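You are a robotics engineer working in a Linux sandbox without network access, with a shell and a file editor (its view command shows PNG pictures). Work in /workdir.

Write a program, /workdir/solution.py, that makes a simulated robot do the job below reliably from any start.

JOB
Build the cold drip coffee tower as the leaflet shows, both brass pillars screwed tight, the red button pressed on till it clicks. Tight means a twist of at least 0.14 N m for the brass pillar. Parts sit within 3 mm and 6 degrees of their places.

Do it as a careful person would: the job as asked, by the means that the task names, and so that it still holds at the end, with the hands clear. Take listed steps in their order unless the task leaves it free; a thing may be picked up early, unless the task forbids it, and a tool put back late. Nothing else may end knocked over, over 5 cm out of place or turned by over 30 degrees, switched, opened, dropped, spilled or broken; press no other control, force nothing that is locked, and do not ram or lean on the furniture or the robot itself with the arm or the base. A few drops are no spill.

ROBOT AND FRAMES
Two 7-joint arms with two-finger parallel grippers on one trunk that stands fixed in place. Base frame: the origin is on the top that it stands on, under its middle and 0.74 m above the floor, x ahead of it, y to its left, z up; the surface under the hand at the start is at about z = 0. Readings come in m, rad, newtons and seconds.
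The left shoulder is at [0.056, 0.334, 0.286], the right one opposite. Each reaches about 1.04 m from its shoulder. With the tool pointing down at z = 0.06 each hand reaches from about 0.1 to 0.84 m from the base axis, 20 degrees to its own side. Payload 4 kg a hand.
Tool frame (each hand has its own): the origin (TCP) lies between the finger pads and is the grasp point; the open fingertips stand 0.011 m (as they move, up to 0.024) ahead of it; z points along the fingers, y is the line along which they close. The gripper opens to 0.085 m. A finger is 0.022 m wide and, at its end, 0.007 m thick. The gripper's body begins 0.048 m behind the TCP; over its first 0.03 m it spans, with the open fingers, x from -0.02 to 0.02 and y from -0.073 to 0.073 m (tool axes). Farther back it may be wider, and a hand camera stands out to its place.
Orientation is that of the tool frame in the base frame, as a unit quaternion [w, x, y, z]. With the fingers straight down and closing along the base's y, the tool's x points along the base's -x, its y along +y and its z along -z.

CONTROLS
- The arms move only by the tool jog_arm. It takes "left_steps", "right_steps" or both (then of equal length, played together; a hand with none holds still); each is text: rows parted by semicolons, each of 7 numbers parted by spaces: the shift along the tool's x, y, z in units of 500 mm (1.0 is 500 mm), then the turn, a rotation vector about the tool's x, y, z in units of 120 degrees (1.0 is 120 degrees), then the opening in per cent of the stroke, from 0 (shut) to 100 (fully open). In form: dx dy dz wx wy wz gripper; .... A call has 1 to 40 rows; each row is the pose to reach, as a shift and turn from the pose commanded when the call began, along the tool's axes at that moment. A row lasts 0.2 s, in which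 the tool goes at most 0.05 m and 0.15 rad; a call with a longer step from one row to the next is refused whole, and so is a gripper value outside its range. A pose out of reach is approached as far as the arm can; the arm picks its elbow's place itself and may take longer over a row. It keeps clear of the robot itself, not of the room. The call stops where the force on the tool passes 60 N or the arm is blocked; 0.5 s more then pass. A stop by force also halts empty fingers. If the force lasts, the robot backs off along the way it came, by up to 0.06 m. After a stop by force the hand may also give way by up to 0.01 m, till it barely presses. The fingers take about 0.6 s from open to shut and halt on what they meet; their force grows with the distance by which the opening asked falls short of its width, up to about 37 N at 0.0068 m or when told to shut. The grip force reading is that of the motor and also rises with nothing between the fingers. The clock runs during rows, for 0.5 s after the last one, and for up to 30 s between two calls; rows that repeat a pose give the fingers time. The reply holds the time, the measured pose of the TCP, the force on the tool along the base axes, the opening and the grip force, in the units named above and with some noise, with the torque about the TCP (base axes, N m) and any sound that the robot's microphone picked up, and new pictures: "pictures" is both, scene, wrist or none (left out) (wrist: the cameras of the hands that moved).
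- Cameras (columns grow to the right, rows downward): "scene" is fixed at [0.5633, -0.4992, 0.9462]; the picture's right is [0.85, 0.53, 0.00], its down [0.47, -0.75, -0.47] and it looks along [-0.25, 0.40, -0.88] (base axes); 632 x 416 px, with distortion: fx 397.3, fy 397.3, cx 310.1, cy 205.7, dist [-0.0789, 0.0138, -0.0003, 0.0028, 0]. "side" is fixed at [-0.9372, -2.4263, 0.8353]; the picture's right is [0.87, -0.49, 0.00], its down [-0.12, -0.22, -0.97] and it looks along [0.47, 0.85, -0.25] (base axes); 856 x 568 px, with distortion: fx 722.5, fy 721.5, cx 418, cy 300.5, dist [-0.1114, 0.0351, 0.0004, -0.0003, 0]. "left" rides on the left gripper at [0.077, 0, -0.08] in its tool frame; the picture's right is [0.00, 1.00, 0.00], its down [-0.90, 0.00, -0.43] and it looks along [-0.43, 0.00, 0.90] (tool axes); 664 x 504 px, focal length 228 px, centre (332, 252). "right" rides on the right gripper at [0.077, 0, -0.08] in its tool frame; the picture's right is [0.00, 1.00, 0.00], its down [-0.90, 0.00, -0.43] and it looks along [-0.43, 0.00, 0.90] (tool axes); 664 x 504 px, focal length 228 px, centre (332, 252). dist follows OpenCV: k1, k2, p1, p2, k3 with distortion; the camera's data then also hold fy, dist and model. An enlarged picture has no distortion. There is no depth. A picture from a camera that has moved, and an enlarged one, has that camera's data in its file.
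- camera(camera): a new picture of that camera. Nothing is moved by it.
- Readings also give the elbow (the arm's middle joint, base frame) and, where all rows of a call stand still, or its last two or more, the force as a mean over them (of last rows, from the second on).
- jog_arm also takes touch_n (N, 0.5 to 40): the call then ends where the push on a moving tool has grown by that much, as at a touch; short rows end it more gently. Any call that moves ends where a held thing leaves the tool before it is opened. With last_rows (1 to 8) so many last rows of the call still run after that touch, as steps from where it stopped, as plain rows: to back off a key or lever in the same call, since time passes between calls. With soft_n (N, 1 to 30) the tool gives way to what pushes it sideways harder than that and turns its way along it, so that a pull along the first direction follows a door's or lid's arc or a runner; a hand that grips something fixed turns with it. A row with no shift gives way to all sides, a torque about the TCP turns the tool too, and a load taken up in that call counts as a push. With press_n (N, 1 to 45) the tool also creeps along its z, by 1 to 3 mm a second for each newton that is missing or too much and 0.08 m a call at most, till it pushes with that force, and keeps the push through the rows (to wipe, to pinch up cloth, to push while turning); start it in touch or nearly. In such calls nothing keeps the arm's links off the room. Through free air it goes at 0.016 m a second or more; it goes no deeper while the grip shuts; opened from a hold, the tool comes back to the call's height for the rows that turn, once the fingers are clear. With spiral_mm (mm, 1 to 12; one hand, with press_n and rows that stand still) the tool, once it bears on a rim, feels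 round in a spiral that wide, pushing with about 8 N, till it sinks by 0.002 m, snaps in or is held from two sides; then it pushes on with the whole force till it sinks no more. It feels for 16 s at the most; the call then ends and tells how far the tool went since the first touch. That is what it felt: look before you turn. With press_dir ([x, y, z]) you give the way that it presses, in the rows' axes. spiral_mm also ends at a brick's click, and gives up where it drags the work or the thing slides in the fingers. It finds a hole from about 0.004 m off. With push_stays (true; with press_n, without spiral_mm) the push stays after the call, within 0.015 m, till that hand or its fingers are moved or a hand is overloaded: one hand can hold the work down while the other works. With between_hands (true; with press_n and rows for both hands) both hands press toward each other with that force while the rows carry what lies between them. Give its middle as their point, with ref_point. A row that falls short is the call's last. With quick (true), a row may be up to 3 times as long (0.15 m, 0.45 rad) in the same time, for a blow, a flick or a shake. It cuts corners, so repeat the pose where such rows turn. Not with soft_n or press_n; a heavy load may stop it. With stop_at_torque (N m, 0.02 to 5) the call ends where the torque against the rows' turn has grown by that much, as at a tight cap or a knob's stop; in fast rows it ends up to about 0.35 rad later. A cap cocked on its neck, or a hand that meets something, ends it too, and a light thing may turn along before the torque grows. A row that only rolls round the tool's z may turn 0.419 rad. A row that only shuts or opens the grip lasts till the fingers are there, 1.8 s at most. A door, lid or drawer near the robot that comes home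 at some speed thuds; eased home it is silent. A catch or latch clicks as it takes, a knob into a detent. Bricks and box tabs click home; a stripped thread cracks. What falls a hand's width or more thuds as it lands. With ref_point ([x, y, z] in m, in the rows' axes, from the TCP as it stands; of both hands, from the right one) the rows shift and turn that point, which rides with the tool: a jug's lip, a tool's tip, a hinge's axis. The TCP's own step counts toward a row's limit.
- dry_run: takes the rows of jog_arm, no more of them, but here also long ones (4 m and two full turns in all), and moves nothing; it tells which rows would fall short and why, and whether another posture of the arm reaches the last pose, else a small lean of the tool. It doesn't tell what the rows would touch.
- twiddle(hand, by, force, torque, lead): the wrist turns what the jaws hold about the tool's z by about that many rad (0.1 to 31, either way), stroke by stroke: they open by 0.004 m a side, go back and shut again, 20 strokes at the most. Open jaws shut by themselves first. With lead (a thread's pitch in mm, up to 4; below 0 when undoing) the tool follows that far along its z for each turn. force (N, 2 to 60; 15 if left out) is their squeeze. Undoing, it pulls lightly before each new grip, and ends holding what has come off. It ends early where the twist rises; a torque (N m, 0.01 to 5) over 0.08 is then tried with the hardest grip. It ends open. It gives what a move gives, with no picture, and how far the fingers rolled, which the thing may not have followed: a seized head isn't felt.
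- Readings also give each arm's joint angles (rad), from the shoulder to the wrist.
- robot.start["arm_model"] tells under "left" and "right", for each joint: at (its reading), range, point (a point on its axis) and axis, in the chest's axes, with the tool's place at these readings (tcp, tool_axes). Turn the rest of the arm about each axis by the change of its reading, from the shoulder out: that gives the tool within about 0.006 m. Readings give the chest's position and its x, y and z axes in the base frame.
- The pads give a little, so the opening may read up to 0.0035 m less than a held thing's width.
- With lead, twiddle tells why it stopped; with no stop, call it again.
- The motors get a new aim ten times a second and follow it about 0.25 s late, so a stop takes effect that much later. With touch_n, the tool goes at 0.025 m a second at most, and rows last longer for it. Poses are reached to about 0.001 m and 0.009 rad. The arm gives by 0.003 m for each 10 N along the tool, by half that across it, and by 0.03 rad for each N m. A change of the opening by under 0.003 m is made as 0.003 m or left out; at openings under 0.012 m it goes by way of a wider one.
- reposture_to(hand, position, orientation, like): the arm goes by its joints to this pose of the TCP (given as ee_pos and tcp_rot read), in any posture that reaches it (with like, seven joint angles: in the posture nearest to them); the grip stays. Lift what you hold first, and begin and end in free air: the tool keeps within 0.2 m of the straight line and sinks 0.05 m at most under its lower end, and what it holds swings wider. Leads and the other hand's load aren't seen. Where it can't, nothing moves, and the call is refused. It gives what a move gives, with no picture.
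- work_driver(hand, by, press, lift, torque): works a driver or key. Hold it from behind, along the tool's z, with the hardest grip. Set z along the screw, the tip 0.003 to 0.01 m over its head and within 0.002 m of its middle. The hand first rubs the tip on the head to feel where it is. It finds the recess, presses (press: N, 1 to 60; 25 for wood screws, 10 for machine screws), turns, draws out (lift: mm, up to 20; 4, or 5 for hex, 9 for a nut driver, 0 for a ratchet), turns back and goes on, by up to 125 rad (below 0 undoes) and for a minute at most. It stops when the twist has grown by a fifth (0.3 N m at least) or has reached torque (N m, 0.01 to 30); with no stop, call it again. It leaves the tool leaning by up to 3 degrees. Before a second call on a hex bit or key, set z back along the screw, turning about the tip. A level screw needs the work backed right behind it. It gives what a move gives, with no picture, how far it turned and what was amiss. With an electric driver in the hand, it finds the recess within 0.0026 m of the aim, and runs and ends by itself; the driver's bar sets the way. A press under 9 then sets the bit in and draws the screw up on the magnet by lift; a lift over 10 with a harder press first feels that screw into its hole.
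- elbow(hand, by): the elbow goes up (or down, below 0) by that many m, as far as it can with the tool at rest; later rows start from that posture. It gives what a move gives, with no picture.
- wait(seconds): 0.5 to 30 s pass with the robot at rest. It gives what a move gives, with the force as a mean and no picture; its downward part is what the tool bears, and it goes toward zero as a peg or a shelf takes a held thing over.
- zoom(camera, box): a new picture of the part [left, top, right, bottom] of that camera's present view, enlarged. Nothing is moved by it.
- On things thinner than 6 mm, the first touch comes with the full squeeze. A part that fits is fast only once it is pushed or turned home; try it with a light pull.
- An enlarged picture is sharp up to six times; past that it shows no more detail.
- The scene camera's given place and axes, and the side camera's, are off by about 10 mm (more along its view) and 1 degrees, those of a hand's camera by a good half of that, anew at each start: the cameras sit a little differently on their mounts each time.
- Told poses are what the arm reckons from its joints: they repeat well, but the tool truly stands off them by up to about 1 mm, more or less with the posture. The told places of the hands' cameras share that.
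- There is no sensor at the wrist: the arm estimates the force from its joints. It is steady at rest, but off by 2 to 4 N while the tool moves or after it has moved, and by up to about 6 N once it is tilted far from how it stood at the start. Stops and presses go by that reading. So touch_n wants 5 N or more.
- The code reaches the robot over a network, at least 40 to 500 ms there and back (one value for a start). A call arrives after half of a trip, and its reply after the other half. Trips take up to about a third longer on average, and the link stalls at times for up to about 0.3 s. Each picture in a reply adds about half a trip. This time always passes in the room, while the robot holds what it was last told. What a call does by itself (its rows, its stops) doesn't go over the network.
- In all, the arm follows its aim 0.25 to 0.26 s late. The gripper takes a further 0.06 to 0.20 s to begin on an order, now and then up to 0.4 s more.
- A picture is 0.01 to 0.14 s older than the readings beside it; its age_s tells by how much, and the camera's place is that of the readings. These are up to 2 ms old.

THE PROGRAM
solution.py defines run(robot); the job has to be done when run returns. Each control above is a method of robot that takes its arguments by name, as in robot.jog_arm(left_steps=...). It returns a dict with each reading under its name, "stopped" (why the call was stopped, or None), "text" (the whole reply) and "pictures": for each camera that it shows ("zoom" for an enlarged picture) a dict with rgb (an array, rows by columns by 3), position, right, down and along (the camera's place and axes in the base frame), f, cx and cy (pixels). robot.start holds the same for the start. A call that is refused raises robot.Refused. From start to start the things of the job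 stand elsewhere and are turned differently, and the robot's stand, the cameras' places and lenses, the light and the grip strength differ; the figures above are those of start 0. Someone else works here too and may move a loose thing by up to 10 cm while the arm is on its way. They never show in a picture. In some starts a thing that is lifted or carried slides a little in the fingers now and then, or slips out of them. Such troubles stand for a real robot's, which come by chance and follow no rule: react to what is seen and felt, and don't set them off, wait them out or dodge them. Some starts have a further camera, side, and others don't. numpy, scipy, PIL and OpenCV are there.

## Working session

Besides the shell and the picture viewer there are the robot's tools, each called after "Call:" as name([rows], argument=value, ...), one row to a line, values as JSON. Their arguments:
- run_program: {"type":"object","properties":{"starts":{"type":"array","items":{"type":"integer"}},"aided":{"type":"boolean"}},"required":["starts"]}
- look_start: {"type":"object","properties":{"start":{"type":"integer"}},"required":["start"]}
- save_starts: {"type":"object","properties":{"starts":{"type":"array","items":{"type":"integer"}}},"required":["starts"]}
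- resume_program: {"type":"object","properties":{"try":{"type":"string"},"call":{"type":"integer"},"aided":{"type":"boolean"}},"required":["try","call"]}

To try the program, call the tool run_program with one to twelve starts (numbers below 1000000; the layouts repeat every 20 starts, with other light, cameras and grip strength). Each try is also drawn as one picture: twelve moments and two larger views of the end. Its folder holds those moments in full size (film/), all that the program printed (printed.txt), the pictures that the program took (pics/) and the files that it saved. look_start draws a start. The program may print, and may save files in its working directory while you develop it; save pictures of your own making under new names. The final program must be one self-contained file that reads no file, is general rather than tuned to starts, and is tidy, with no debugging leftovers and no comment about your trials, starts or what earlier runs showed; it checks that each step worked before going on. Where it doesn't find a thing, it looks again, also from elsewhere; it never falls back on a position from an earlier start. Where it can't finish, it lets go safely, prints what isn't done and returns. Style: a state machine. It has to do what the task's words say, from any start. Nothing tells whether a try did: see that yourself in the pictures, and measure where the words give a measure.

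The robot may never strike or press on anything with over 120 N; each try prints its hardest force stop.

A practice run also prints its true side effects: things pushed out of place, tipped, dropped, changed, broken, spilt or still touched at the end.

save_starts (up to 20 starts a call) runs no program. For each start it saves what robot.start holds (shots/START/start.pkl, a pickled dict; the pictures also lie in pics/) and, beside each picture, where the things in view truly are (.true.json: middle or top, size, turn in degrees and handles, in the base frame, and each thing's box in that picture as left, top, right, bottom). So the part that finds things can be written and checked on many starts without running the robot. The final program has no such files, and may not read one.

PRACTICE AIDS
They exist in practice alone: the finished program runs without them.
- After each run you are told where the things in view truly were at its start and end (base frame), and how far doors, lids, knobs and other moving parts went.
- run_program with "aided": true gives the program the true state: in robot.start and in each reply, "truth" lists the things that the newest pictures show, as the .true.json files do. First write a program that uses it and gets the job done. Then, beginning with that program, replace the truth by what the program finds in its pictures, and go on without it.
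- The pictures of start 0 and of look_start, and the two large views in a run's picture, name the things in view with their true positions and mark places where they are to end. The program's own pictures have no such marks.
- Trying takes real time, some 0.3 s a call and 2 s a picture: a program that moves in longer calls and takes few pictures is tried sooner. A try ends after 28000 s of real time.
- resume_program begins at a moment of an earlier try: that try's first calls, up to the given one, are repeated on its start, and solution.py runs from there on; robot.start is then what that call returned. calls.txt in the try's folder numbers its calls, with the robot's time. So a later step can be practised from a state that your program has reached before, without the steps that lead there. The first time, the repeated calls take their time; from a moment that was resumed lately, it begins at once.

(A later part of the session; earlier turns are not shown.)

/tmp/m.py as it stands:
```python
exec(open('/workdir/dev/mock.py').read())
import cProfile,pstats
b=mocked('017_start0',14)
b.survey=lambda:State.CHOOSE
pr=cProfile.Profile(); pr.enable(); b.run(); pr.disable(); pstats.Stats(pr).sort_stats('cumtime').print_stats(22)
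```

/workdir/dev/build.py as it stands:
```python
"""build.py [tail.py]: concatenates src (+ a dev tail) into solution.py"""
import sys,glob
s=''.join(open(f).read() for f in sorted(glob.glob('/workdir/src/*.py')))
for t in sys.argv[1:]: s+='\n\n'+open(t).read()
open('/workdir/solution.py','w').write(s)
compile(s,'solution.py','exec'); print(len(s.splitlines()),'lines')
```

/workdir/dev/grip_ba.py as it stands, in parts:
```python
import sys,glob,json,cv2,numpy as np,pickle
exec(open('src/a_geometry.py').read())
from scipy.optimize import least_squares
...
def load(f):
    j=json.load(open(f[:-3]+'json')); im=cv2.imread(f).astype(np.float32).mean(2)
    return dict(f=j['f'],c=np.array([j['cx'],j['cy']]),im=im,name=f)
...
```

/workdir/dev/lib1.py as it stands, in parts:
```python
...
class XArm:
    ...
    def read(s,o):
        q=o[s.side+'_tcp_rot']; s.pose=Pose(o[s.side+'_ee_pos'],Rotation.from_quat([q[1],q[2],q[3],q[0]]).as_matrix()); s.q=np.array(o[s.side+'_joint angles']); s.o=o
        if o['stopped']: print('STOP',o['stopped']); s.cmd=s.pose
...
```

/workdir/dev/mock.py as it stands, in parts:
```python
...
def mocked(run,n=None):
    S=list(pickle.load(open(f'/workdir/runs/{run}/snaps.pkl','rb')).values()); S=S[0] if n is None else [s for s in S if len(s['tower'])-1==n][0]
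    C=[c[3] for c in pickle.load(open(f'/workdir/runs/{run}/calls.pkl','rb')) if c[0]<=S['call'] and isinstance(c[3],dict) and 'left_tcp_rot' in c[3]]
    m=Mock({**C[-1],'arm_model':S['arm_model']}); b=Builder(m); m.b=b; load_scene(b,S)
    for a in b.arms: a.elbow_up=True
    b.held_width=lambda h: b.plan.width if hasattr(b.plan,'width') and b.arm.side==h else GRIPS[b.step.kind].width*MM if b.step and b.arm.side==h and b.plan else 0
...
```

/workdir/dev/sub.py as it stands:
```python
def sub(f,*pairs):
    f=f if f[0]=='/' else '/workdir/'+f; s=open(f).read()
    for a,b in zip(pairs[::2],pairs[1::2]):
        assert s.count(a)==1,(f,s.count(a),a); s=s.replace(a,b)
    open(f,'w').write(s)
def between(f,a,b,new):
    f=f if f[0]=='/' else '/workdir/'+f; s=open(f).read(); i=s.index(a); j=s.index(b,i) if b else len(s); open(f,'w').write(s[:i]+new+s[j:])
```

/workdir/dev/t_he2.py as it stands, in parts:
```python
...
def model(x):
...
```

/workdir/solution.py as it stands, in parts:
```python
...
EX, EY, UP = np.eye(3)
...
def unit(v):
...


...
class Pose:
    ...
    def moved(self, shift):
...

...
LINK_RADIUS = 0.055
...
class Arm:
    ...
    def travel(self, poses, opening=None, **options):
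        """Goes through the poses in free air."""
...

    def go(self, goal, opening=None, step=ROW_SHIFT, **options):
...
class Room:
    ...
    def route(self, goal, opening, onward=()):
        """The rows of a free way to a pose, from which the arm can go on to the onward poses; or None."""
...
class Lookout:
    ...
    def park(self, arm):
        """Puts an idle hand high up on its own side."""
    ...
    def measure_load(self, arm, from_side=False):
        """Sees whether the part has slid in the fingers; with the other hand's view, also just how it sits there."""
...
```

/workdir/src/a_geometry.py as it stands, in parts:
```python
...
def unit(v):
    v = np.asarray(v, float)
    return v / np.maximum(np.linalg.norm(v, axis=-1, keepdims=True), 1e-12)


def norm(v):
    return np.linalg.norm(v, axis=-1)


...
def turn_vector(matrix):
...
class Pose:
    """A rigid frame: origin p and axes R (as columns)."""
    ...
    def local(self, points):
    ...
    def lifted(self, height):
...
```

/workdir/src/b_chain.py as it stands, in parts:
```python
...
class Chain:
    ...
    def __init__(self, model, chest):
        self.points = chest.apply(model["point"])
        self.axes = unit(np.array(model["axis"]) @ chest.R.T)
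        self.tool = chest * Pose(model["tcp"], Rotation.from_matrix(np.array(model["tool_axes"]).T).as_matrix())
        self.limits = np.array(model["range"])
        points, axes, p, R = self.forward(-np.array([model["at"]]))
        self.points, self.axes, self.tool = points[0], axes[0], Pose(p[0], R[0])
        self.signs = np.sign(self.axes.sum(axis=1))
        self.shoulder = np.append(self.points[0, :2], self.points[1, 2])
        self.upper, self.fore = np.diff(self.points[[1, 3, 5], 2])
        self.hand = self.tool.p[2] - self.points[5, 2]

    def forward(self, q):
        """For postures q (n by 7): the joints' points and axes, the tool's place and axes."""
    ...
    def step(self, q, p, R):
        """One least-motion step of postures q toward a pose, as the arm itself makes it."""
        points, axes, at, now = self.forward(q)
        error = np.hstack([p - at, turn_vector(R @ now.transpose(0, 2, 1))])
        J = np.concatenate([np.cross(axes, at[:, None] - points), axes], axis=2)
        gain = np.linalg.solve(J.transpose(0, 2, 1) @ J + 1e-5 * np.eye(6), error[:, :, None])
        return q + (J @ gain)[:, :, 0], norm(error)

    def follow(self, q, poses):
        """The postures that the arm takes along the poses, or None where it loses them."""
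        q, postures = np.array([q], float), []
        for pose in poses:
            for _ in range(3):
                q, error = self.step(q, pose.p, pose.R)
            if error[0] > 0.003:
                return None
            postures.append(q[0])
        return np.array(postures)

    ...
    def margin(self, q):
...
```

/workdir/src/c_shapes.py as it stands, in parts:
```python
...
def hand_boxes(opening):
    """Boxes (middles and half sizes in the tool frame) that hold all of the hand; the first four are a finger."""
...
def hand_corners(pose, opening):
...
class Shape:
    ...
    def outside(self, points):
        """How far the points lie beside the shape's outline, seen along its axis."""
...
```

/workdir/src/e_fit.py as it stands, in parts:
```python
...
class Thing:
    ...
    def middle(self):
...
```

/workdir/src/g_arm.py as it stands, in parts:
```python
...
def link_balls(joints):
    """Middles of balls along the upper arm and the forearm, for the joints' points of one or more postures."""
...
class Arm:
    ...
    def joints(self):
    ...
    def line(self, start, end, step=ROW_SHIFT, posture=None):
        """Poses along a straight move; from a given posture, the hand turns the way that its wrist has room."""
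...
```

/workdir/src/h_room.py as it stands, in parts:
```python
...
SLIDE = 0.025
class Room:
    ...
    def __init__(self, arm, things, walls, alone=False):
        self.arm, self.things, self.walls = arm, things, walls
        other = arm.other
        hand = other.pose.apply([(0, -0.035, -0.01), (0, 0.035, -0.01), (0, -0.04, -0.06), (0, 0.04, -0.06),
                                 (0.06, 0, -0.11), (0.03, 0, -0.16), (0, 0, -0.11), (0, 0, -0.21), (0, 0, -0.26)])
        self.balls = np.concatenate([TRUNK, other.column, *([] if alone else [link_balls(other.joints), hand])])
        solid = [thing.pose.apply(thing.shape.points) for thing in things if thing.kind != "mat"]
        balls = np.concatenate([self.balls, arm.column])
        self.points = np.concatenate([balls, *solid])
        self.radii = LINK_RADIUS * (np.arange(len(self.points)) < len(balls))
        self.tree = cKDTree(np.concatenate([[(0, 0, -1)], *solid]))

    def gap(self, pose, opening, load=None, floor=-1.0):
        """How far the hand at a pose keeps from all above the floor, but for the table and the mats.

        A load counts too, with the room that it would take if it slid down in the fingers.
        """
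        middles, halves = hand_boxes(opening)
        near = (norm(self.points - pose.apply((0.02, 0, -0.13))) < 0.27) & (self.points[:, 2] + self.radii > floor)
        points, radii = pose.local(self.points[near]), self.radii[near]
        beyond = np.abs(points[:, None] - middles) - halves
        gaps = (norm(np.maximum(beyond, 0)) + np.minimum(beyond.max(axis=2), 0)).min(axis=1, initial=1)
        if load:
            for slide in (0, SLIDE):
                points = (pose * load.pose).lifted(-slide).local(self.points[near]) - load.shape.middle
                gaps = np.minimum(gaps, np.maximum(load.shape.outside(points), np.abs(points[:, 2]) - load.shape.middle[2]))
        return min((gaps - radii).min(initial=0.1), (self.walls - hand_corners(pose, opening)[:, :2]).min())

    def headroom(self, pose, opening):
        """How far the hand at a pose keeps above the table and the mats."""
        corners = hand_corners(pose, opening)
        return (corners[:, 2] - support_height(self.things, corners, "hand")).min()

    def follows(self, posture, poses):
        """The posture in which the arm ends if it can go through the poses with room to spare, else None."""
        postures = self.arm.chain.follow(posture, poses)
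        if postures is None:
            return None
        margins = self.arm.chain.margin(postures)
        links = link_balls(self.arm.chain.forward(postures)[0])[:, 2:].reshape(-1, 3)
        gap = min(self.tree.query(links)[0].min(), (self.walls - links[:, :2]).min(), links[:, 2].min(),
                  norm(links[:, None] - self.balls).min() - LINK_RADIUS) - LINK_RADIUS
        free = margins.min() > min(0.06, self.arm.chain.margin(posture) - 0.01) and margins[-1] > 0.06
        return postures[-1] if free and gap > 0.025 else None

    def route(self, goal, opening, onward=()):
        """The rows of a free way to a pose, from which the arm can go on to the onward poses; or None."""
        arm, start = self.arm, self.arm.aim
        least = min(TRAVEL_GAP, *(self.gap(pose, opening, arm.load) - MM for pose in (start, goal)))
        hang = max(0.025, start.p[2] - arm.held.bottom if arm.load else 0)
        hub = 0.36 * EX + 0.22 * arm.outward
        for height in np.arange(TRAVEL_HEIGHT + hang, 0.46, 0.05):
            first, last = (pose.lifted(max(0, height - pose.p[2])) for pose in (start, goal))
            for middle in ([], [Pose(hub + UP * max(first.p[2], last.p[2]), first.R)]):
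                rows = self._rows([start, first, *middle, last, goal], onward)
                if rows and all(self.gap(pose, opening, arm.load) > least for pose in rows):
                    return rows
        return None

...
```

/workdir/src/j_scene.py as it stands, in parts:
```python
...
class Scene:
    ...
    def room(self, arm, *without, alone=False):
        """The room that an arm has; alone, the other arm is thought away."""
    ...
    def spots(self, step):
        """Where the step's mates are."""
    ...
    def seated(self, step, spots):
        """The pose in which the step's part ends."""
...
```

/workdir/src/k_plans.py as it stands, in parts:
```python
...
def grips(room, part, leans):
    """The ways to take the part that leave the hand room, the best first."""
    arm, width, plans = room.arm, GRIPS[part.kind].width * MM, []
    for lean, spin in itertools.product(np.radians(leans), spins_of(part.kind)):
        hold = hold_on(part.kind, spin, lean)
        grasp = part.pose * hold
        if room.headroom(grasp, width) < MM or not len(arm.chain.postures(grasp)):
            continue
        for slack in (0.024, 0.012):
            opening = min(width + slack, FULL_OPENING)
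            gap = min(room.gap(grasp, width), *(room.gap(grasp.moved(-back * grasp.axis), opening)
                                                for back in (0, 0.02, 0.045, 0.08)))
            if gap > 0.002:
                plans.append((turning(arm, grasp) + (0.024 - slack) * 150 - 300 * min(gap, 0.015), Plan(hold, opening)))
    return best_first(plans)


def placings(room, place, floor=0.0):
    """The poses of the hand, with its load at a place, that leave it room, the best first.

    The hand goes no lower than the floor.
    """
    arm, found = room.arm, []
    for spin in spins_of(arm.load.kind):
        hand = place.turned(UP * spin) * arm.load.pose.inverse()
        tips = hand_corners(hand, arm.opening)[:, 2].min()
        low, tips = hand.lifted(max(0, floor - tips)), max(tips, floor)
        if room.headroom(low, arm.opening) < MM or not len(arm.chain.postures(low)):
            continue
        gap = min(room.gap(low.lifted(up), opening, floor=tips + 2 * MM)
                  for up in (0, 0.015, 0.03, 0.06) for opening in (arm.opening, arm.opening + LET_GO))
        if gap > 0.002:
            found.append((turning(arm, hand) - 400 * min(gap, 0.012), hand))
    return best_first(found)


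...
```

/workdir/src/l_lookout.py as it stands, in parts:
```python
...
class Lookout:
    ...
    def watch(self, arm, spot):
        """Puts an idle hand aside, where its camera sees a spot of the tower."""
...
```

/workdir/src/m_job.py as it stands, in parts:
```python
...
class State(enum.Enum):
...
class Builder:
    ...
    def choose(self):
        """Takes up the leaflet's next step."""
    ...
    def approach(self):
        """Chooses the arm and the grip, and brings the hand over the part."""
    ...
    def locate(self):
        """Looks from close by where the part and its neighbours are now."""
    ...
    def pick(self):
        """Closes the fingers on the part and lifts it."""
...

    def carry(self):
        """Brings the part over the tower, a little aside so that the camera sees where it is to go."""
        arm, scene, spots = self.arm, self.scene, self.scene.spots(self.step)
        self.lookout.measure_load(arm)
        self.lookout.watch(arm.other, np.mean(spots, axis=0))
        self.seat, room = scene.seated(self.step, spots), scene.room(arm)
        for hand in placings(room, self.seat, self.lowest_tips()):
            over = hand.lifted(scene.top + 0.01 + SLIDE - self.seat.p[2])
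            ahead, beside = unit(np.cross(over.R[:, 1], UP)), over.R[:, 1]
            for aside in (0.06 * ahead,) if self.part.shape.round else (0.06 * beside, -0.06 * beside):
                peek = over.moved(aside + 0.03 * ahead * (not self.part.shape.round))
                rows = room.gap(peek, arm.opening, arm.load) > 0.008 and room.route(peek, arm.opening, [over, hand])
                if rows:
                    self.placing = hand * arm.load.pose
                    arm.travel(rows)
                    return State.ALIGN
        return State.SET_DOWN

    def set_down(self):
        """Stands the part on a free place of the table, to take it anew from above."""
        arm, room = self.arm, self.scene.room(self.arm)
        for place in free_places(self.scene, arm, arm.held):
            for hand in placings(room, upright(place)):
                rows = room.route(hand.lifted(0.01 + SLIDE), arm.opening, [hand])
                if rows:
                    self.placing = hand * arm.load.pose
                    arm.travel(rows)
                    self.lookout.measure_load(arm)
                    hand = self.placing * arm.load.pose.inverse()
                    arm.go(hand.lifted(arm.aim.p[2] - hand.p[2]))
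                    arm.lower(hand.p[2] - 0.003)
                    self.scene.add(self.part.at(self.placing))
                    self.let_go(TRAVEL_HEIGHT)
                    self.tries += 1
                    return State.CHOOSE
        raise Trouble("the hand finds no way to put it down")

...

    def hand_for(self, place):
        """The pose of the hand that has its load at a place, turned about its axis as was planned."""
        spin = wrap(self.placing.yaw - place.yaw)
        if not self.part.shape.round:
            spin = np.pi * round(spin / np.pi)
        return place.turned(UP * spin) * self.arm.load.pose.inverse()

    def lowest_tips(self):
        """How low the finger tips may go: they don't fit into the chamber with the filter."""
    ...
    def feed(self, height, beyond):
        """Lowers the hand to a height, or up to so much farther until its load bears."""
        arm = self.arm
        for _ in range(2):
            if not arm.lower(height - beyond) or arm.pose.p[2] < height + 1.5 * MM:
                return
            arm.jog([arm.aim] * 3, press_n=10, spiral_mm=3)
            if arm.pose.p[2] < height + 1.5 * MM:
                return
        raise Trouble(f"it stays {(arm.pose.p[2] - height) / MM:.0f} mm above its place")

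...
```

```bash
cd /workdir; cat > /tmp/e.py <<'E'
exec(open('/workdir/dev/sub.py').read())
sub('src/a_geometry.py','''    return np.linalg.norm(v, axis=-1)
''','''    return np.sqrt(np.einsum("...i,...i", v, v))
''','''    return v / np.maximum(np.linalg.norm(v, axis=-1, keepdims=True), 1e-12)''','''    return v / np.maximum(norm(v), 1e-12)[..., None]''')
sub('src/b_chain.py','''        self.limits = np.array(model["range"])
        points, axes, p, R = self.forward(-np.array([model["at"]]))
        self.points, self.axes, self.tool = points[0], axes[0], Pose(p[0], R[0])
''','''        self.limits = np.array(model["range"])
        points, axes, p, R = self.forward(-np.array([model["at"]]))
        self.points, self.axes, self.tool = points[0], axes[0], Pose(p[0], R[0])
''','''        error = np.hstack([p - at, turn_vector(R @ now.transpose(0, 2, 1))])
''','''        twist = R @ now.transpose(0, 2, 1)
        error = np.hstack([p - at, (twist[:, [2, 0, 1], [1, 2, 0]] - twist[:, [1, 2, 0], [2, 0, 1]]) / 2])
''','''            for _ in range(3):
                q, error = self.step(q, pose.p, pose.R)
            if error[0] > 0.003:
                return None
''','''            for _ in range(2):
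                q, error = self.step(q, pose.p, pose.R)
            if error[0] > 0.025:
                return None
''')
between('src/h_room.py','        middles, halves = hand_boxes(opening)','    def headroom','''        middles, halves = hand_boxes(opening)
        points = pose.local(self.points)
        near = np.all(np.abs(points - (0.025, 0, -0.14)) < (0.11, 0.12, 0.25) + self.radii[:, None], axis=1)
        near &= self.points[:, 2] + self.radii > floor
        beyond = np.abs(points[near].T[:, None] - middles.T[:, :, None]) - halves.T[:, :, None]
        gaps = (np.sqrt(np.sum(np.maximum(beyond, 0) ** 2, axis=0)) + np.minimum(beyond.max(axis=0), 0)).min(axis=0)
        gap = (gaps - self.radii[near]).min(initial=0.03)
        for slide in (0, SLIDE) if load else ():
            points = (pose * load.pose).lifted(-slide).local(self.points) - load.shape.middle
            gap = min(gap, (np.maximum(load.shape.outside(points), np.abs(points[:, 2]) - load.shape.middle[2])
                            - self.radii).min())
        return min(gap, (self.walls - hand_corners(pose, opening)[:, :2]).min())

''')
between('src/h_room.py','    def follows','    def route','''    def links_free(self, postures):
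        """Whether the arm's links keep clear of all, for each of the postures."""
        links = link_balls(self.arm.chain.forward(postures)[0])[:, 2:]
        gaps = [self.tree.query(links, distance_upper_bound=0.1)[0], (self.walls - links[..., :2]).min(axis=2),
                links[..., 2], self.ball_tree.query(links)[0] - LINK_RADIUS]
        return np.min(gaps, axis=(0, 2)) > LINK_RADIUS + 0.025

    def reaches(self, pose):
        postures = self.arm.chain.postures(pose)
        return len(postures) and self.links_free(postures).any()

    def follows(self, posture, poses):
        """The posture in which the arm ends if it can go through the poses with room to spare, else None."""
        postures = self.arm.chain.follow(posture, poses)
        if postures is None:
            return None
        margins = self.arm.chain.margin(postures)
        free = margins.min() > min(0.06, self.arm.chain.margin(posture) - 0.01) and margins[-1] > 0.06
        return postures[-1] if free and self.links_free(postures).all() else None

''')
sub('src/h_room.py','''        self.tree = cKDTree(np.concatenate([[(0, 0, -1)], *solid]))''','''        self.tree, self.ball_tree = cKDTree(np.concatenate([[(0, 0, -1)], *solid])), cKDTree(self.balls)''')
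sub('src/k_plans.py','not len(arm.chain.postures(grasp))','not room.reaches(grasp)','not len(arm.chain.postures(low))','not room.reaches(low)')
E
python3 /tmp/e.py; python3 /tmp/m.py | cut -c1-150 | head -32
```

```text
  approach tank left yaw -150 lean 17 -> LOCATE [7.6s]
  carry tank left yaw -150 lean 17 -> SET_DOWN [1.9s]
  set_down tank left yaw -120 lean 17 -> CHOOSE [1.6s]
  approach tank right yaw -160 lean 0 -> LOCATE [1.5s]
  carry tank right yaw 150 lean 0 -> ALIGN [0.3s]
  approach lid left yaw -10 lean 0 -> LOCATE [9.2s]
  carry lid left yaw 30 lean 0 -> ALIGN [0.4s]
  approach button right yaw -180 lean 0 -> LOCATE [5.3s]
  carry button right yaw 170 lean 0 -> ALIGN [0.3s]
The tower is built.
         16565691 function calls (16563652 primitive calls) in 28.245 seconds

   Ordered by: cumulative time
   List reduced from 303 to 22 due to restriction <22>

   ncalls  tottime  percall  cumtime  percall filename:lineno(function)
        1    0.000    0.000   28.245   28.245 /workdir/src/m_job.py:25(run)
       36    0.002    0.000   28.245    0.785 <string>:48(f)
        4    0.003    0.001   23.529    5.882 /workdir/src/m_job.py:71(approach)
      125    0.024    0.000   15.487    0.124 /workdir/src/h_room.py:68(route)
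     1470    0.041    0.000   12.846    0.009 /workdir/src/h_room.py:82(_rows)
     9290    4.022    0.000   12.486    0.001 /workdir/src/h_room.py:25(gap)
       22    0.046    0.002   10.304    0.468 /workdir/src/k_plans.py:43(grips)
     4369    0.024    0.000   10.036    0.002 /workdir/src/h_room.py:59(follows)
    66676    1.457    0.000    9.966    0.000 /workdir/src/b_chain.py:33(step)
     4436    0.074    0.000    9.167    0.002 /workdir/src/b_chain.py:42(follow)
     5420    0.109    0.000    6.761    0.001 /workdir/src/k_plans.py:53(<genexpr>)
   189436    6.466    0.000    6.466    0.000 {method 'reduce' of 'numpy.ufunc' objects}
    71045    3.615    0.000    4.526    0.000 /workdir/src/b_chain.py:20(forward)
     9824    0.008    0.000    3.386    0.000 {method 'max' of 'numpy.ndarray' objects}
```

```bash
cd /workdir; cat > /tmp/e.py <<'E'
exec(open('/workdir/dev/sub.py').read())
sub('src/b_chain.py','''            for _ in range(2):
                q, error = self.step(q, pose.p, pose.R)
            if error[0] > 0.025:
                return None
''','''            for _ in range(3):
                q, error = self.step(q, pose.p, pose.R)
                if error[0] < 0.004:
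                    break
            else:
                return None
''')
E
python3 /tmp/e.py; cat > /tmp/m2.py <<'E'
exec(open('/workdir/dev/mock.py').read())
b=mocked('017_start0',14)
b.choose(); b.approach(); b.locate(); b.pick()
arm,scene=b.arm,b.scene; spots=scene.spots(b.step); print(b.lookout.watch(arm.other,np.mean(spots,0)), arm.other.pose.p, arm.other.joints[3],arm.joints[[3,5]])
room=scene.room(arm); seat=scene.seated(b.step,spots)
P=placings(room,seat); print(len(P))
print(room.links_free(arm.posture[None]), room.gap(arm.aim,arm.opening,arm.load))
for h in (.02,.05,.1,.2,.3): print(h,room.follows(arm.posture,arm.line(arm.aim,arm.aim.lifted(h))), room.gap(arm.aim.lifted(h),arm.opening,arm.load))
E
python3 /tmp/m2.py
```

```text
  approach tank left yaw -150 lean 17 -> LOCATE [6.2s]
True [ 0.412 -0.139  0.254] [ 0.208 -0.346  0.679] [[ 0.209 -0.003  0.496]
 [ 0.289 -0.281  0.375]]
24
[ True] 0.03
0.02 [ 1.165  1.026 -0.118  0.908 -0.208  1.165 -1.669] 0.03
0.05 [ 1.167  0.997 -0.116  0.872 -0.207  1.228 -1.686] 0.03
0.1 [ 1.172  0.959 -0.113  0.788 -0.205  1.346 -1.717] 0.03
0.2 None -0.05396358532721726
0.3 None -0.07574226393807759
```

```bash
cd /workdir; cat > /tmp/e.py <<'E'
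exec(open('/workdir/dev/sub.py').read())
between('src/m_job.py','    def carry(self):','    def set_down','''    def carry(self):
        """Brings the part over the tower, a little aside so that the camera sees where it is to go."""
        arm, lookout = self.arm, self.lookout
        lookout.measure_load(arm)
        self.seat = self.scene.seated(self.step, self.scene.spots(self.step))
        rows = self.way_to_tower() or lookout.park(arm.other) and self.way_to_tower()
        if not rows:
            return State.SET_DOWN
        arm.travel(rows)
        lookout.watch(arm.other, np.mean(self.scene.spots(self.step), axis=0))
        return State.ALIGN

''')
sub('src/m_job.py','''    def hand_for(self, place):''','''    def way_to_tower(self):
        """Chooses how the hand is to stand at the part's place. Returns the rows that lead near it, if any do."""
        arm, room = self.arm, self.scene.room(self.arm)
        for hand in placings(room, self.seat, self.lowest_tips()):
            over = hand.lifted(self.scene.top + 0.01 + SLIDE - self.seat.p[2])
            ahead, beside = unit(np.cross(over.R[:, 1], UP)), over.R[:, 1]
            for aside in [0.06 * ahead] if self.part.shape.round else [0.03 * ahead + s * beside for s in (0.06, -0.06)]:
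                peek = over.moved(aside)
                rows = room.gap(peek, arm.opening, arm.load) > 0.008 and room.route(peek, arm.opening, [over, hand])
                if rows:
                    self.placing = hand * arm.load.pose
                    return rows
        return None

    def hand_for(self, place):''')
E
python3 /tmp/e.py; python3 /tmp/m.py | cut -c1-150 | head -10; python3 dev/build.py dev/tail_log.py; echo 'TRIES_A_STEP=5' >> solution.py
```

```text
  approach tank left yaw -150 lean 17 -> LOCATE [8.4s]
  carry tank left yaw -120 lean 17 -> ALIGN [0.3s]
  approach lid left yaw -10 lean 0 -> LOCATE [11.7s]
  carry lid left yaw 30 lean 0 -> ALIGN [0.5s]
  approach button right yaw -180 lean 0 -> LOCATE [5.6s]
  carry button right yaw 170 lean 0 -> ALIGN [0.4s]
The tower is built.
         16085192 function calls (16083922 primitive calls) in 28.493 seconds

   Ordered by: cumulative time
2045 lines
```

Call:
run_program(starts=[1,2,3,4,5,6,7,8,9,10,11,16])

```text
start 1: the simulator could not run this start; take another

start 2: the program ran to its end; ended at 2176 s after 1018 calls; force stops 0; side effects: none; picture: runs/019_start2/film.png
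truly, at the start (base frame, m): drip tower base middle [0.189, 0.051, 0.061], turned 2.0 degrees; cork coaster middle [0.181, 0.209, 0.021], turned -89.0 degrees; glass carafe middle [0.083, -0.099, 0.028], turned -94.0 degrees; carafe collar middle [0.513, -0.304, 0.007], turned -132.0 degrees; walnut deck middle [0.242, 0.37, 0.02], turned -89.0 degrees; walnut deck middle [0.332, 0.372, 0.02], turned -89.0 degrees; pillar finial middle [0.265, 0.251, 0.019], turned -89.0 degrees; pillar finial middle [0.183, 0.384, 0.019], turned 156.0 degrees; amber coffee chamber middle [0.346, -0.012, 0.026], turned 117.0 degrees; stem filter middle [0.295, -0.187, 0.03], turned -90.0 degrees; drip spreader middle [0.363, -0.162, 0.015], turned 104.0 degrees; drip valve seat middle [0.259, -0.279, 0.028], turned 144.0 degrees; valve rod middle [0.315, -0.337, 0.05], turned -90.0 degrees; blue water tank middle [0.119, -0.22, 0.023], turned -158.0 degrees; tank lid middle [0.375, -0.381, 0.015], turned 101.0 degrees; brass pillar middle [0.34, 0.253, 0.051], turned -89.0 degrees
truly, at the end (base frame, m): drip tower base middle [0.189, 0.051, 0.061], turned 1.0 degrees; cork coaster middle [0.189, 0.051, 0.022], turned -109.0 degrees; glass carafe middle [0.189, 0.051, 0.052], turned -32.0 degrees; carafe collar middle [0.189, 0.051, 0.081], turned -63.0 degrees; walnut deck middle [0.189, 0.051, 0.104], turned -179.0 degrees; walnut deck middle [0.332, 0.372, 0.02], turned -89.0 degrees; pillar finial middle [0.264, 0.251, 0.019], turned -89.0 degrees; pillar finial middle [0.182, 0.384, 0.019], turned 156.0 degrees; amber coffee chamber middle [0.479, -0.25, 0.026], turned 113.0 degrees; stem filter middle [0.295, -0.187, 0.03], turned -90.0 degrees; drip spreader middle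 [0.363, -0.162, 0.015], turned 104.0 degrees; drip valve seat middle [0.259, -0.279, 0.028], turned 144.0 degrees; valve rod middle [0.315, -0.337, 0.05], turned -90.0 degrees; blue water tank middle [0.119, -0.22, 0.023], turned -158.0 degrees; tank lid middle [0.375, -0.381, 0.015], turned 101.0 degrees; brass pillar middle [0.247, 0.052, 0.151], turned -91.0 degrees
chamber, pick: it is not under the hand
Not done: chamber, filter, spreader, upper deck, first finial, second finial, seat, rod, tank, lid, button

start 3: the program did not end by itself; ended at 23 s after 29 calls; force stops 0; side effects: none; picture: runs/019_start3/film.png
truly, at the start (base frame, m): drip tower base middle [0.29, 0.065, 0.061], turned -31.0 degrees; cork coaster middle [0.31, 0.21, 0.021], turned -90.0 degrees; glass carafe middle [0.258, -0.245, 0.034], turned 170.0 degrees; carafe collar middle [0.399, -0.098, 0.015], turned 39.0 degrees; walnut deck middle [0.375, 0.37, 0.02], turned -90.0 degrees; walnut deck middle [0.465, 0.37, 0.02], turned -90.0 degrees; pillar finial middle [0.395, 0.25, 0.019], turned -90.0 degrees; pillar finial middle [0.123, 0.171, 0.011], turned -97.0 degrees; amber coffee chamber middle [0.479, -0.308, 0.034], turned -156.0 degrees; stem filter middle [0.395, -0.187, 0.03], turned -90.0 degrees; drip spreader middle [0.458, 0.106, 0.007], turned 88.0 degrees; drip valve seat middle [0.216, -0.079, 0.02], turned 119.0 degrees; valve rod middle [0.415, -0.337, 0.05], turned -90.0 degrees; blue water tank middle [0.305, -0.37, 0.029], turned 114.0 degrees; tank lid middle [0.586, -0.225, 0.01], turned 59.0 degrees; brass pillar middle [0.47, 0.25, 0.051], turned -90.0 degrees
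truly, at the end (base frame, m): drip tower base middle [0.29, 0.065, 0.061], turned -31.0 degrees; cork coaster middle [0.31, 0.21, 0.021], turned -90.0 degrees; glass carafe middle [0.258, -0.245, 0.034], turned 170.0 degrees; carafe collar middle [0.399, -0.098, 0.015], turned 39.0 degrees; walnut deck middle [0.375, 0.37, 0.02], turned -90.0 degrees; walnut deck middle [0.465, 0.37, 0.02], turned -90.0 degrees; pillar finial middle [0.395, 0.25, 0.019], turned -90.0 degrees; pillar finial middle [0.123, 0.171, 0.011], turned -97.0 degrees; amber coffee chamber middle [0.479, -0.308, 0.034], turned -156.0 degrees; stem filter middle [0.395, -0.187, 0.03], turned -90.0 degrees; drip spreader middle [0.458, 0.106, 0.007], turned 88.0 degrees; drip valve seat middle [0.216, -0.079, 0.02], turned 119.0 degrees; valve rod middle [0.415, -0.337, 0.05], turned -90.0 degrees; blue water tank middle [0.305, -0.37, 0.029], turned 114.0 degrees; tank lid middle [0.586, -0.225, 0.01], turned 59.0 degrees; brass pillar middle [0.47, 0.25, 0.051], turned -90.0 degrees

start 4: the simulator could not run this start; take another

start 5: the program ran to its end; ended at 1072 s after 509 calls; force stops 0; side effects: none; picture: runs/019_start5/film.png
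truly, at the start (base frame, m): drip tower base middle [0.29, 0.088, 0.061], turned -15.0 degrees; cork coaster middle [0.31, 0.21, 0.021], turned -90.0 degrees; glass carafe middle [0.272, -0.056, 0.033], turned 63.0 degrees; carafe collar middle [0.356, -0.02, 0.007], turned -60.0 degrees; walnut deck middle [0.375, 0.37, 0.02], turned -90.0 degrees; walnut deck middle [0.465, 0.37, 0.02], turned -90.0 degrees; pillar finial middle [0.4, 0.26, 0.019], turned 5.0 degrees; pillar finial middle [0.486, 0.104, 0.011], turned -58.0 degrees; amber coffee chamber middle [0.245, -0.405, 0.026], turned -89.0 degrees; stem filter middle [0.404, -0.231, 0.03], turned 85.0 degrees; drip spreader middle [0.479, -0.347, 0.015], turned -104.0 degrees; drip valve seat middle [0.195, -0.156, 0.02], turned 115.0 degrees; valve rod middle [0.415, -0.337, 0.05], turned -90.0 degrees; blue water tank middle [0.342, -0.313, 0.031], turned -113.0 degrees; tank lid middle [0.454, -0.006, 0.01], turned -129.0 degrees; brass pillar middle [0.47, 0.25, 0.051], turned -90.0 degrees
truly, at the end (base frame, m): drip tower base middle [0.29, 0.088, 0.061], turned -15.0 degrees; cork coaster middle [0.29, 0.089, 0.022], turned -120.0 degrees; glass carafe middle [0.29, 0.088, 0.052], turned 57.0 degrees; carafe collar middle [0.289, 0.089, 0.081], turned -50.0 degrees; walnut deck middle [0.29, 0.088, 0.104], turned 165.0 degrees; walnut deck middle [0.29, 0.088, 0.178], turned 165.0 degrees; pillar finial middle [0.234, 0.103, 0.193], turned -35.0 degrees; pillar finial middle [0.345, 0.073, 0.193], turned -49.0 degrees; amber coffee chamber middle [0.29, 0.087, 0.12], turned 4.0 degrees; stem filter middle [0.289, 0.088, 0.12], turned 115.0 degrees; drip spreader middle [0.289, 0.087, 0.147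], turned -63.0 degrees; drip valve seat middle [0.289, 0.087, 0.18], turned 144.0 degrees; valve rod middle [0.289, 0.087, 0.214], turned -20.0 degrees; blue water tank middle [0.289, 0.087, 0.209], turned -68.0 degrees; tank lid middle [0.288, 0.088, 0.236], turned -99.0 degrees; brass pillar middle [0.234, 0.104, 0.151], turned -137.0 degrees
The tower is built.

start 6: the program did not end by itself; ended at 33 s after 30 calls; force stops 0; side effects: none; picture: runs/019_start6/film.png
truly, at the start (base frame, m): drip tower base middle [0.282, 0.109, 0.061], turned -24.0 degrees; cork coaster middle [0.26, 0.26, 0.021], turned -90.0 degrees; glass carafe middle [0.109, 0.205, 0.028], turned 137.0 degrees; carafe collar middle [0.243, -0.122, 0.015], turned -106.0 degrees; walnut deck middle [0.325, 0.42, 0.02], turned -90.0 degrees; walnut deck middle [0.415, 0.42, 0.02], turned -90.0 degrees; pillar finial middle [0.343, 0.319, 0.019], turned 12.0 degrees; pillar finial middle [0.269, 0.354, 0.019], turned 179.0 degrees; amber coffee chamber middle [0.276, -0.252, 0.034], turned 79.0 degrees; stem filter middle [0.325, -0.169, 0.03], turned 75.0 degrees; drip spreader middle [0.553, -0.19, 0.007], turned 42.0 degrees; drip valve seat middle [0.082, -0.138, 0.02], turned -43.0 degrees; valve rod middle [0.365, -0.287, 0.05], turned -90.0 degrees; blue water tank middle [0.291, -0.368, 0.023], turned -92.0 degrees; tank lid middle [0.452, -0.313, 0.015], turned 129.0 degrees; brass pillar middle [0.42, 0.3, 0.051], turned -90.0 degrees
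truly, at the end (base frame, m): drip tower base middle [0.282, 0.109, 0.061], turned -24.0 degrees; cork coaster middle [0.26, 0.26, 0.021], turned -90.0 degrees; glass carafe middle [0.109, 0.205, 0.028], turned 137.0 degrees; carafe collar middle [0.243, -0.122, 0.015], turned -106.0 degrees; walnut deck middle [0.325, 0.42, 0.02], turned -90.0 degrees; walnut deck middle [0.415, 0.42, 0.02], turned -90.0 degrees; pillar finial middle [0.343, 0.319, 0.019], turned 12.0 degrees; pillar finial middle [0.269, 0.354, 0.019], turned 179.0 degrees; amber coffee chamber middle [0.276, -0.252, 0.034], turned 79.0 degrees; stem filter middle [0.325, -0.169, 0.03], turned 75.0 degrees; drip spreader middle [0.553, -0.19, 0.007], turned 42.0 degrees; drip valve seat middle [0.082, -0.138, 0.02], turned -43.0 degrees; valve rod middle [0.365, -0.287, 0.05], turned -90.0 degrees; blue water tank middle [0.291, -0.368, 0.023], turned -92.0 degrees; tank lid middle [0.452, -0.313, 0.015], turned 129.0 degrees; brass pillar middle [0.42, 0.3, 0.051], turned -90.0 degrees

start 7: the program did not end by itself; ended at 33 s after 29 calls; force stops 0; side effects: none; picture: runs/019_start7/film.png
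truly, at the start (base frame, m): drip tower base middle [0.317, 0.058, 0.061], turned -96.0 degrees; cork coaster middle [0.288, 0.213, 0.021], turned -92.0 degrees; glass carafe middle [0.395, -0.082, 0.036], turned -166.0 degrees; carafe collar middle [0.47, -0.32, 0.015], turned -14.0 degrees; walnut deck middle [0.36, 0.371, 0.02], turned -92.0 degrees; walnut deck middle [0.449, 0.367, 0.02], turned -92.0 degrees; pillar finial middle [0.375, 0.25, 0.019], turned -92.0 degrees; pillar finial middle [0.234, 0.016, 0.011], turned -157.0 degrees; amber coffee chamber middle [0.455, -0.243, 0.034], turned -13.0 degrees; stem filter middle [0.378, -0.23, 0.03], turned -151.0 degrees; drip spreader middle [0.472, -0.11, 0.015], turned -90.0 degrees; drip valve seat middle [0.581, -0.29, 0.02], turned -27.0 degrees; valve rod middle [0.415, -0.337, 0.05], turned -90.0 degrees; blue water tank middle [0.194, -0.246, 0.023], turned 173.0 degrees; tank lid middle [0.395, -0.47, 0.01], turned 89.0 degrees; brass pillar middle [0.45, 0.247, 0.051], turned -92.0 degrees
truly, at the end (base frame, m): drip tower base middle [0.317, 0.058, 0.061], turned -96.0 degrees; cork coaster middle [0.288, 0.213, 0.021], turned -92.0 degrees; glass carafe middle [0.395, -0.082, 0.036], turned -166.0 degrees; carafe collar middle [0.47, -0.32, 0.015], turned -14.0 degrees; walnut deck middle [0.36, 0.371, 0.02], turned -92.0 degrees; walnut deck middle [0.449, 0.367, 0.02], turned -92.0 degrees; pillar finial middle [0.375, 0.25, 0.019], turned -92.0 degrees; pillar finial middle [0.234, 0.016, 0.011], turned -157.0 degrees; amber coffee chamber middle [0.455, -0.243, 0.034], turned -13.0 degrees; stem filter middle [0.378, -0.23, 0.03], turned -151.0 degrees; drip spreader middle [0.472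, -0.11, 0.015], turned -90.0 degrees; drip valve seat middle [0.581, -0.29, 0.02], turned -27.0 degrees; valve rod middle [0.415, -0.337, 0.05], turned -90.0 degrees; blue water tank middle [0.194, -0.246, 0.023], turned 173.0 degrees; tank lid middle [0.395, -0.47, 0.01], turned 89.0 degrees; brass pillar middle [0.45, 0.247, 0.051], turned -92.0 degrees

start 8: the simulator could not run this start; take another

start 9: the program ran to its end; ended at 1142 s after 494 calls; force stops 0; side effects: none; picture: runs/019_start9/film.png
truly, at the start (base frame, m): drip tower base middle [0.324, 0.043, 0.061], turned -6.0 degrees; cork coaster middle [0.294, 0.223, 0.021], turned -92.0 degrees; glass carafe middle [0.377, -0.079, 0.036], turned -9.0 degrees; carafe collar middle [0.457, 0.129, 0.007], turned 72.0 degrees; walnut deck middle [0.364, 0.381, 0.02], turned -92.0 degrees; walnut deck middle [0.454, 0.378, 0.02], turned -92.0 degrees; pillar finial middle [0.409, 0.264, 0.019], turned -20.0 degrees; pillar finial middle [0.261, -0.04, 0.011], turned 58.0 degrees; amber coffee chamber middle [0.31, -0.195, 0.034], turned -90.0 degrees; stem filter middle [0.395, -0.187, 0.03], turned -90.0 degrees; drip spreader middle [0.301, -0.119, 0.015], turned -178.0 degrees; drip valve seat middle [0.109, -0.111, 0.02], turned 77.0 degrees; valve rod middle [0.415, -0.337, 0.05], turned -90.0 degrees; blue water tank middle [0.465, -0.428, 0.023], turned 115.0 degrees; tank lid middle [0.506, -0.311, 0.017], turned 56.0 degrees; brass pillar middle [0.455, 0.258, 0.051], turned -92.0 degrees
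truly, at the end (base frame, m): drip tower base middle [0.324, 0.043, 0.061], turned -6.0 degrees; cork coaster middle [0.325, 0.043, 0.022], turned -122.0 degrees; glass carafe middle [0.325, 0.043, 0.052], turned 1.0 degrees; carafe collar middle [0.325, 0.043, 0.081], turned 42.0 degrees; walnut deck middle [0.324, 0.043, 0.104], turned 173.0 degrees; walnut deck middle [0.324, 0.042, 0.178], turned 174.0 degrees; pillar finial middle [0.267, 0.05, 0.193], turned -70.0 degrees; pillar finial middle [0.381, 0.036, 0.193], turned 98.0 degrees; amber coffee chamber middle [0.324, 0.043, 0.12], turned -80.0 degrees; stem filter middle [0.324, 0.043, 0.12], turned -50.0 degrees; drip spreader middle [0.325, 0.043, 0.147], turned -148.0 degrees; drip valve seat middle [0.325, 0.043, 0.18], turned 138.0 degrees; valve rod middle [0.325, 0.043, 0.214], turned -51.0 degrees; blue water tank middle [0.325, 0.043, 0.209], turned 175.0 degrees; tank lid middle [0.325, 0.044, 0.236], turned 106.0 degrees; brass pillar middle [0.266, 0.05, 0.151], turned -134.0 degrees
The tower is built.

start 10: the program did not end by itself; ended at 28 s after 29 calls; force stops 0; side effects: none; picture: runs/019_start10/film.png
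truly, at the start (base frame, m): drip tower base middle [0.234, 0.025, 0.061], turned 155.0 degrees; cork coaster middle [0.248, 0.172, 0.021], turned -83.0 degrees; glass carafe middle [0.072, -0.106, 0.028], turned -36.0 degrees; carafe collar middle [0.403, -0.308, 0.015], turned 133.0 degrees; walnut deck middle [0.292, 0.339, 0.02], turned -83.0 degrees; walnut deck middle [0.381, 0.35, 0.02], turned -83.0 degrees; pillar finial middle [0.289, 0.24, 0.019], turned -83.0 degrees; pillar finial middle [0.378, 0.08, 0.011], turned -108.0 degrees; amber coffee chamber middle [0.384, -0.09, 0.026], turned -19.0 degrees; stem filter middle [0.345, -0.237, 0.03], turned -90.0 degrees; drip spreader middle [0.422, -0.503, 0.007], turned 126.0 degrees; drip valve seat middle [0.297, -0.328, 0.028], turned 123.0 degrees; valve rod middle [0.365, -0.387, 0.05], turned -90.0 degrees; blue water tank middle [0.283, -0.48, 0.023], turned -99.0 degrees; tank lid middle [0.224, -0.11, 0.015], turned 157.0 degrees; brass pillar middle [0.401, 0.232, 0.051], turned -83.0 degrees
truly, at the end (base frame, m): drip tower base middle [0.234, 0.025, 0.061], turned 155.0 degrees; cork coaster middle [0.248, 0.172, 0.021], turned -83.0 degrees; glass carafe middle [0.072, -0.106, 0.028], turned -36.0 degrees; carafe collar middle [0.403, -0.308, 0.015], turned 133.0 degrees; walnut deck middle [0.292, 0.339, 0.02], turned -83.0 degrees; walnut deck middle [0.381, 0.35, 0.02], turned -83.0 degrees; pillar finial middle [0.289, 0.24, 0.019], turned -83.0 degrees; pillar finial middle [0.378, 0.08, 0.011], turned -108.0 degrees; amber coffee chamber middle [0.384, -0.09, 0.026], turned -19.0 degrees; stem filter middle [0.345, -0.237, 0.03], turned -90.0 degrees; drip spreader middle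 [0.422, -0.503, 0.007], turned 126.0 degrees; drip valve seat middle [0.297, -0.328, 0.028], turned 123.0 degrees; valve rod middle [0.365, -0.387, 0.05], turned -90.0 degrees; blue water tank middle [0.283, -0.48, 0.023], turned -99.0 degrees; tank lid middle [0.224, -0.11, 0.015], turned 157.0 degrees; brass pillar middle [0.401, 0.232, 0.051], turned -83.0 degrees

start 11: the program did not end by itself; ended at 31 s after 29 calls; force stops 0; side effects: none; picture: runs/019_start11/film.png
truly, at the start (base frame, m): drip tower base middle [0.282, 0.089, 0.061], turned -172.0 degrees; cork coaster middle [0.31, 0.21, 0.021], turned -90.0 degrees; glass carafe middle [0.442, -0.006, 0.028], turned 139.0 degrees; carafe collar middle [0.171, -0.065, 0.007], turned -138.0 degrees; walnut deck middle [0.375, 0.37, 0.02], turned -90.0 degrees; walnut deck middle [0.465, 0.37, 0.02], turned -90.0 degrees; pillar finial middle [0.395, 0.25, 0.019], turned -90.0 degrees; pillar finial middle [0.242, 0.311, 0.011], turned 47.0 degrees; amber coffee chamber middle [0.192, -0.301, 0.026], turned -156.0 degrees; stem filter middle [0.368, -0.166, 0.03], turned 2.0 degrees; drip spreader middle [0.472, -0.11, 0.015], turned -90.0 degrees; drip valve seat middle [0.39, -0.097, 0.028], turned -41.0 degrees; valve rod middle [0.415, -0.337, 0.05], turned -90.0 degrees; blue water tank middle [0.558, -0.378, 0.023], turned -19.0 degrees; tank lid middle [0.48, -0.244, 0.018], turned 101.0 degrees; brass pillar middle [0.47, 0.25, 0.051], turned -90.0 degrees
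truly, at the end (base frame, m): drip tower base middle [0.282, 0.089, 0.061], turned -172.0 degrees; cork coaster middle [0.31, 0.21, 0.021], turned -90.0 degrees; glass carafe middle [0.442, -0.006, 0.028], turned 139.0 degrees; carafe collar middle [0.171, -0.065, 0.007], turned -138.0 degrees; walnut deck middle [0.375, 0.37, 0.02], turned -90.0 degrees; walnut deck middle [0.465, 0.37, 0.02], turned -90.0 degrees; pillar finial middle [0.395, 0.25, 0.019], turned -90.0 degrees; pillar finial middle [0.242, 0.311, 0.011], turned 47.0 degrees; amber coffee chamber middle [0.192, -0.301, 0.026], turned -156.0 degrees; stem filter middle [0.368, -0.166, 0.03], turned 2.0 degrees; drip spreader middle [0.472, -0.11, 0.015], turned -90.0 degrees; drip valve seat middle [0.39, -0.097, 0.028], turned -41.0 degrees; valve rod middle [0.415, -0.337, 0.05], turned -90.0 degrees; blue water tank middle [0.558, -0.378, 0.023], turned -19.0 degrees; tank lid middle [0.48, -0.244, 0.018], turned 101.0 degrees; brass pillar middle [0.47, 0.25, 0.051], turned -90.0 degrees

start 16: the program ran to its end; ended at 1235 s after 590 calls; force stops 0; side effects: none; picture: runs/019_start16/film.png
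truly, at the start (base frame, m): drip tower base middle [0.296, 0.064, 0.061], turned 90.0 degrees; cork coaster middle [0.31, 0.21, 0.021], turned -90.0 degrees; glass carafe middle [0.209, -0.175, 0.028], turned -34.0 degrees; carafe collar middle [0.56, -0.205, 0.007], turned 105.0 degrees; walnut deck middle [0.375, 0.37, 0.02], turned -90.0 degrees; walnut deck middle [0.465, 0.37, 0.02], turned -90.0 degrees; pillar finial middle [0.395, 0.25, 0.019], turned -90.0 degrees; pillar finial middle [0.395, 0.142, 0.011], turned 160.0 degrees; amber coffee chamber middle [0.184, -0.265, 0.026], turned 88.0 degrees; stem filter middle [0.395, -0.187, 0.03], turned -90.0 degrees; drip spreader middle [0.146, -0.076, 0.007], turned 33.0 degrees; drip valve seat middle [0.53, -0.359, 0.02], turned -122.0 degrees; valve rod middle [0.415, -0.337, 0.05], turned -90.0 degrees; blue water tank middle [0.313, -0.355, 0.031], turned 26.0 degrees; tank lid middle [0.429, -0.002, 0.01], turned 140.0 degrees; brass pillar middle [0.47, 0.25, 0.051], turned -90.0 degrees
truly, at the end (base frame, m): drip tower base middle [0.296, 0.064, 0.061], turned 90.0 degrees; cork coaster middle [0.296, 0.065, 0.022], turned -80.0 degrees; glass carafe middle [0.296, 0.065, 0.052], turned 16.0 degrees; carafe collar middle [0.296, 0.066, 0.081], turned 154.0 degrees; walnut deck middle [0.295, 0.064, 0.178], turned -90.0 degrees; walnut deck middle [0.296, 0.065, 0.104], turned 90.0 degrees; pillar finial middle [0.296, 0.122, 0.193], turned -99.0 degrees; pillar finial middle [0.296, 0.006, 0.193], turned 160.0 degrees; amber coffee chamber middle [0.296, 0.064, 0.12], turned 178.0 degrees; stem filter middle [0.296, 0.065, 0.12], turned -77.0 degrees; drip spreader middle [0.296, 0.065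, 0.147], turned 17.0 degrees; drip valve seat middle [0.294, 0.064, 0.18], turned -11.0 degrees; valve rod middle [0.294, 0.064, 0.214], turned 19.0 degrees; blue water tank middle [0.294, 0.064, 0.209], turned 106.0 degrees; tank lid middle [0.294, 0.064, 0.236], turned -171.0 degrees; brass pillar middle [0.296, 0.122, 0.151], turned -102.0 degrees
lower deck, pick: the deck slipped out of the fingers
button, verify: it doesn't sit in its place
button, search: it is nowhere to be seen
button, search: it is nowhere to be seen
Not done: button
```

```bash
cd /workdir; free -m; cat /sys/fs/cgroup/memory.max /sys/fs/cgroup/memory.events /sys/fs/cgroup/memory.peak 2>/dev/null; for s in 3 6; do echo == $s; cat runs/019_start$s/printed.txt | tail -5; tail -4 runs/019_start$s/log.txt; done; for s in 2 5 9 16; do echo == $s; grep -c . runs/019_start$s/log.txt; grep "real" runs/019_start$s/log.txt | sed -n '2p;$p'; done; df -h /workdir | tail -1; du -sh runs
```

```text
               total        used        free      shared  buff/cache   available
Mem:            3984         365        3643          13         198        3619
Swap:              0           0           0
== 3
  search leaflet 0.67 leaflet[579.2  49.7 125.9] lean[-49.6   0.1] yaw -0.1 [2s]
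  search mat 0.62 mat[385.1 316.9  -0.3] lean[0. 0.] yaw 0.0 [1s]
  search mat 0.60 mat[ 383.8 -214.7   -0.5] lean[0. 0.] yaw -0.0 [1s]
  search base 0.62 base[290.2  66.7   0.2] lean[0. 0.] yaw 148.8 [14s]
== 6
  search mat 0.58 mat[335.8 365.2   0.8] lean[0. 0.] yaw -0.1 [2s]
  search base 0.61 base[282.9 108.6  -0.7] lean[0. 0.] yaw 155.9 [123s]
  search deck 0.67 deck[325.3 420.   15.7] lean[0. 0.] yaw 90.2 [5s]
  search deck 0.61 deck[415.7 419.8  15.9] lean[0. 0.] yaw 90.0 [5s]
== 2
896
== approach coaster right #33 t202.4 real856
finish chamber right #1017 t2170.0 real4534
== 5
478
== approach coaster right #29 t70.9 real805
finish button right #507 t1057.4 real2783
== 9
464
== approach coaster right #29 t76.1 real807
finish button right #492 t1127.6 real2840
== 16
495
== approach coaster right #29 t70.4 real804
finish button right #589 t1229.6 real3069
/dev/vda        252G  2.8G   79G   4% /
1.1G	runs
```

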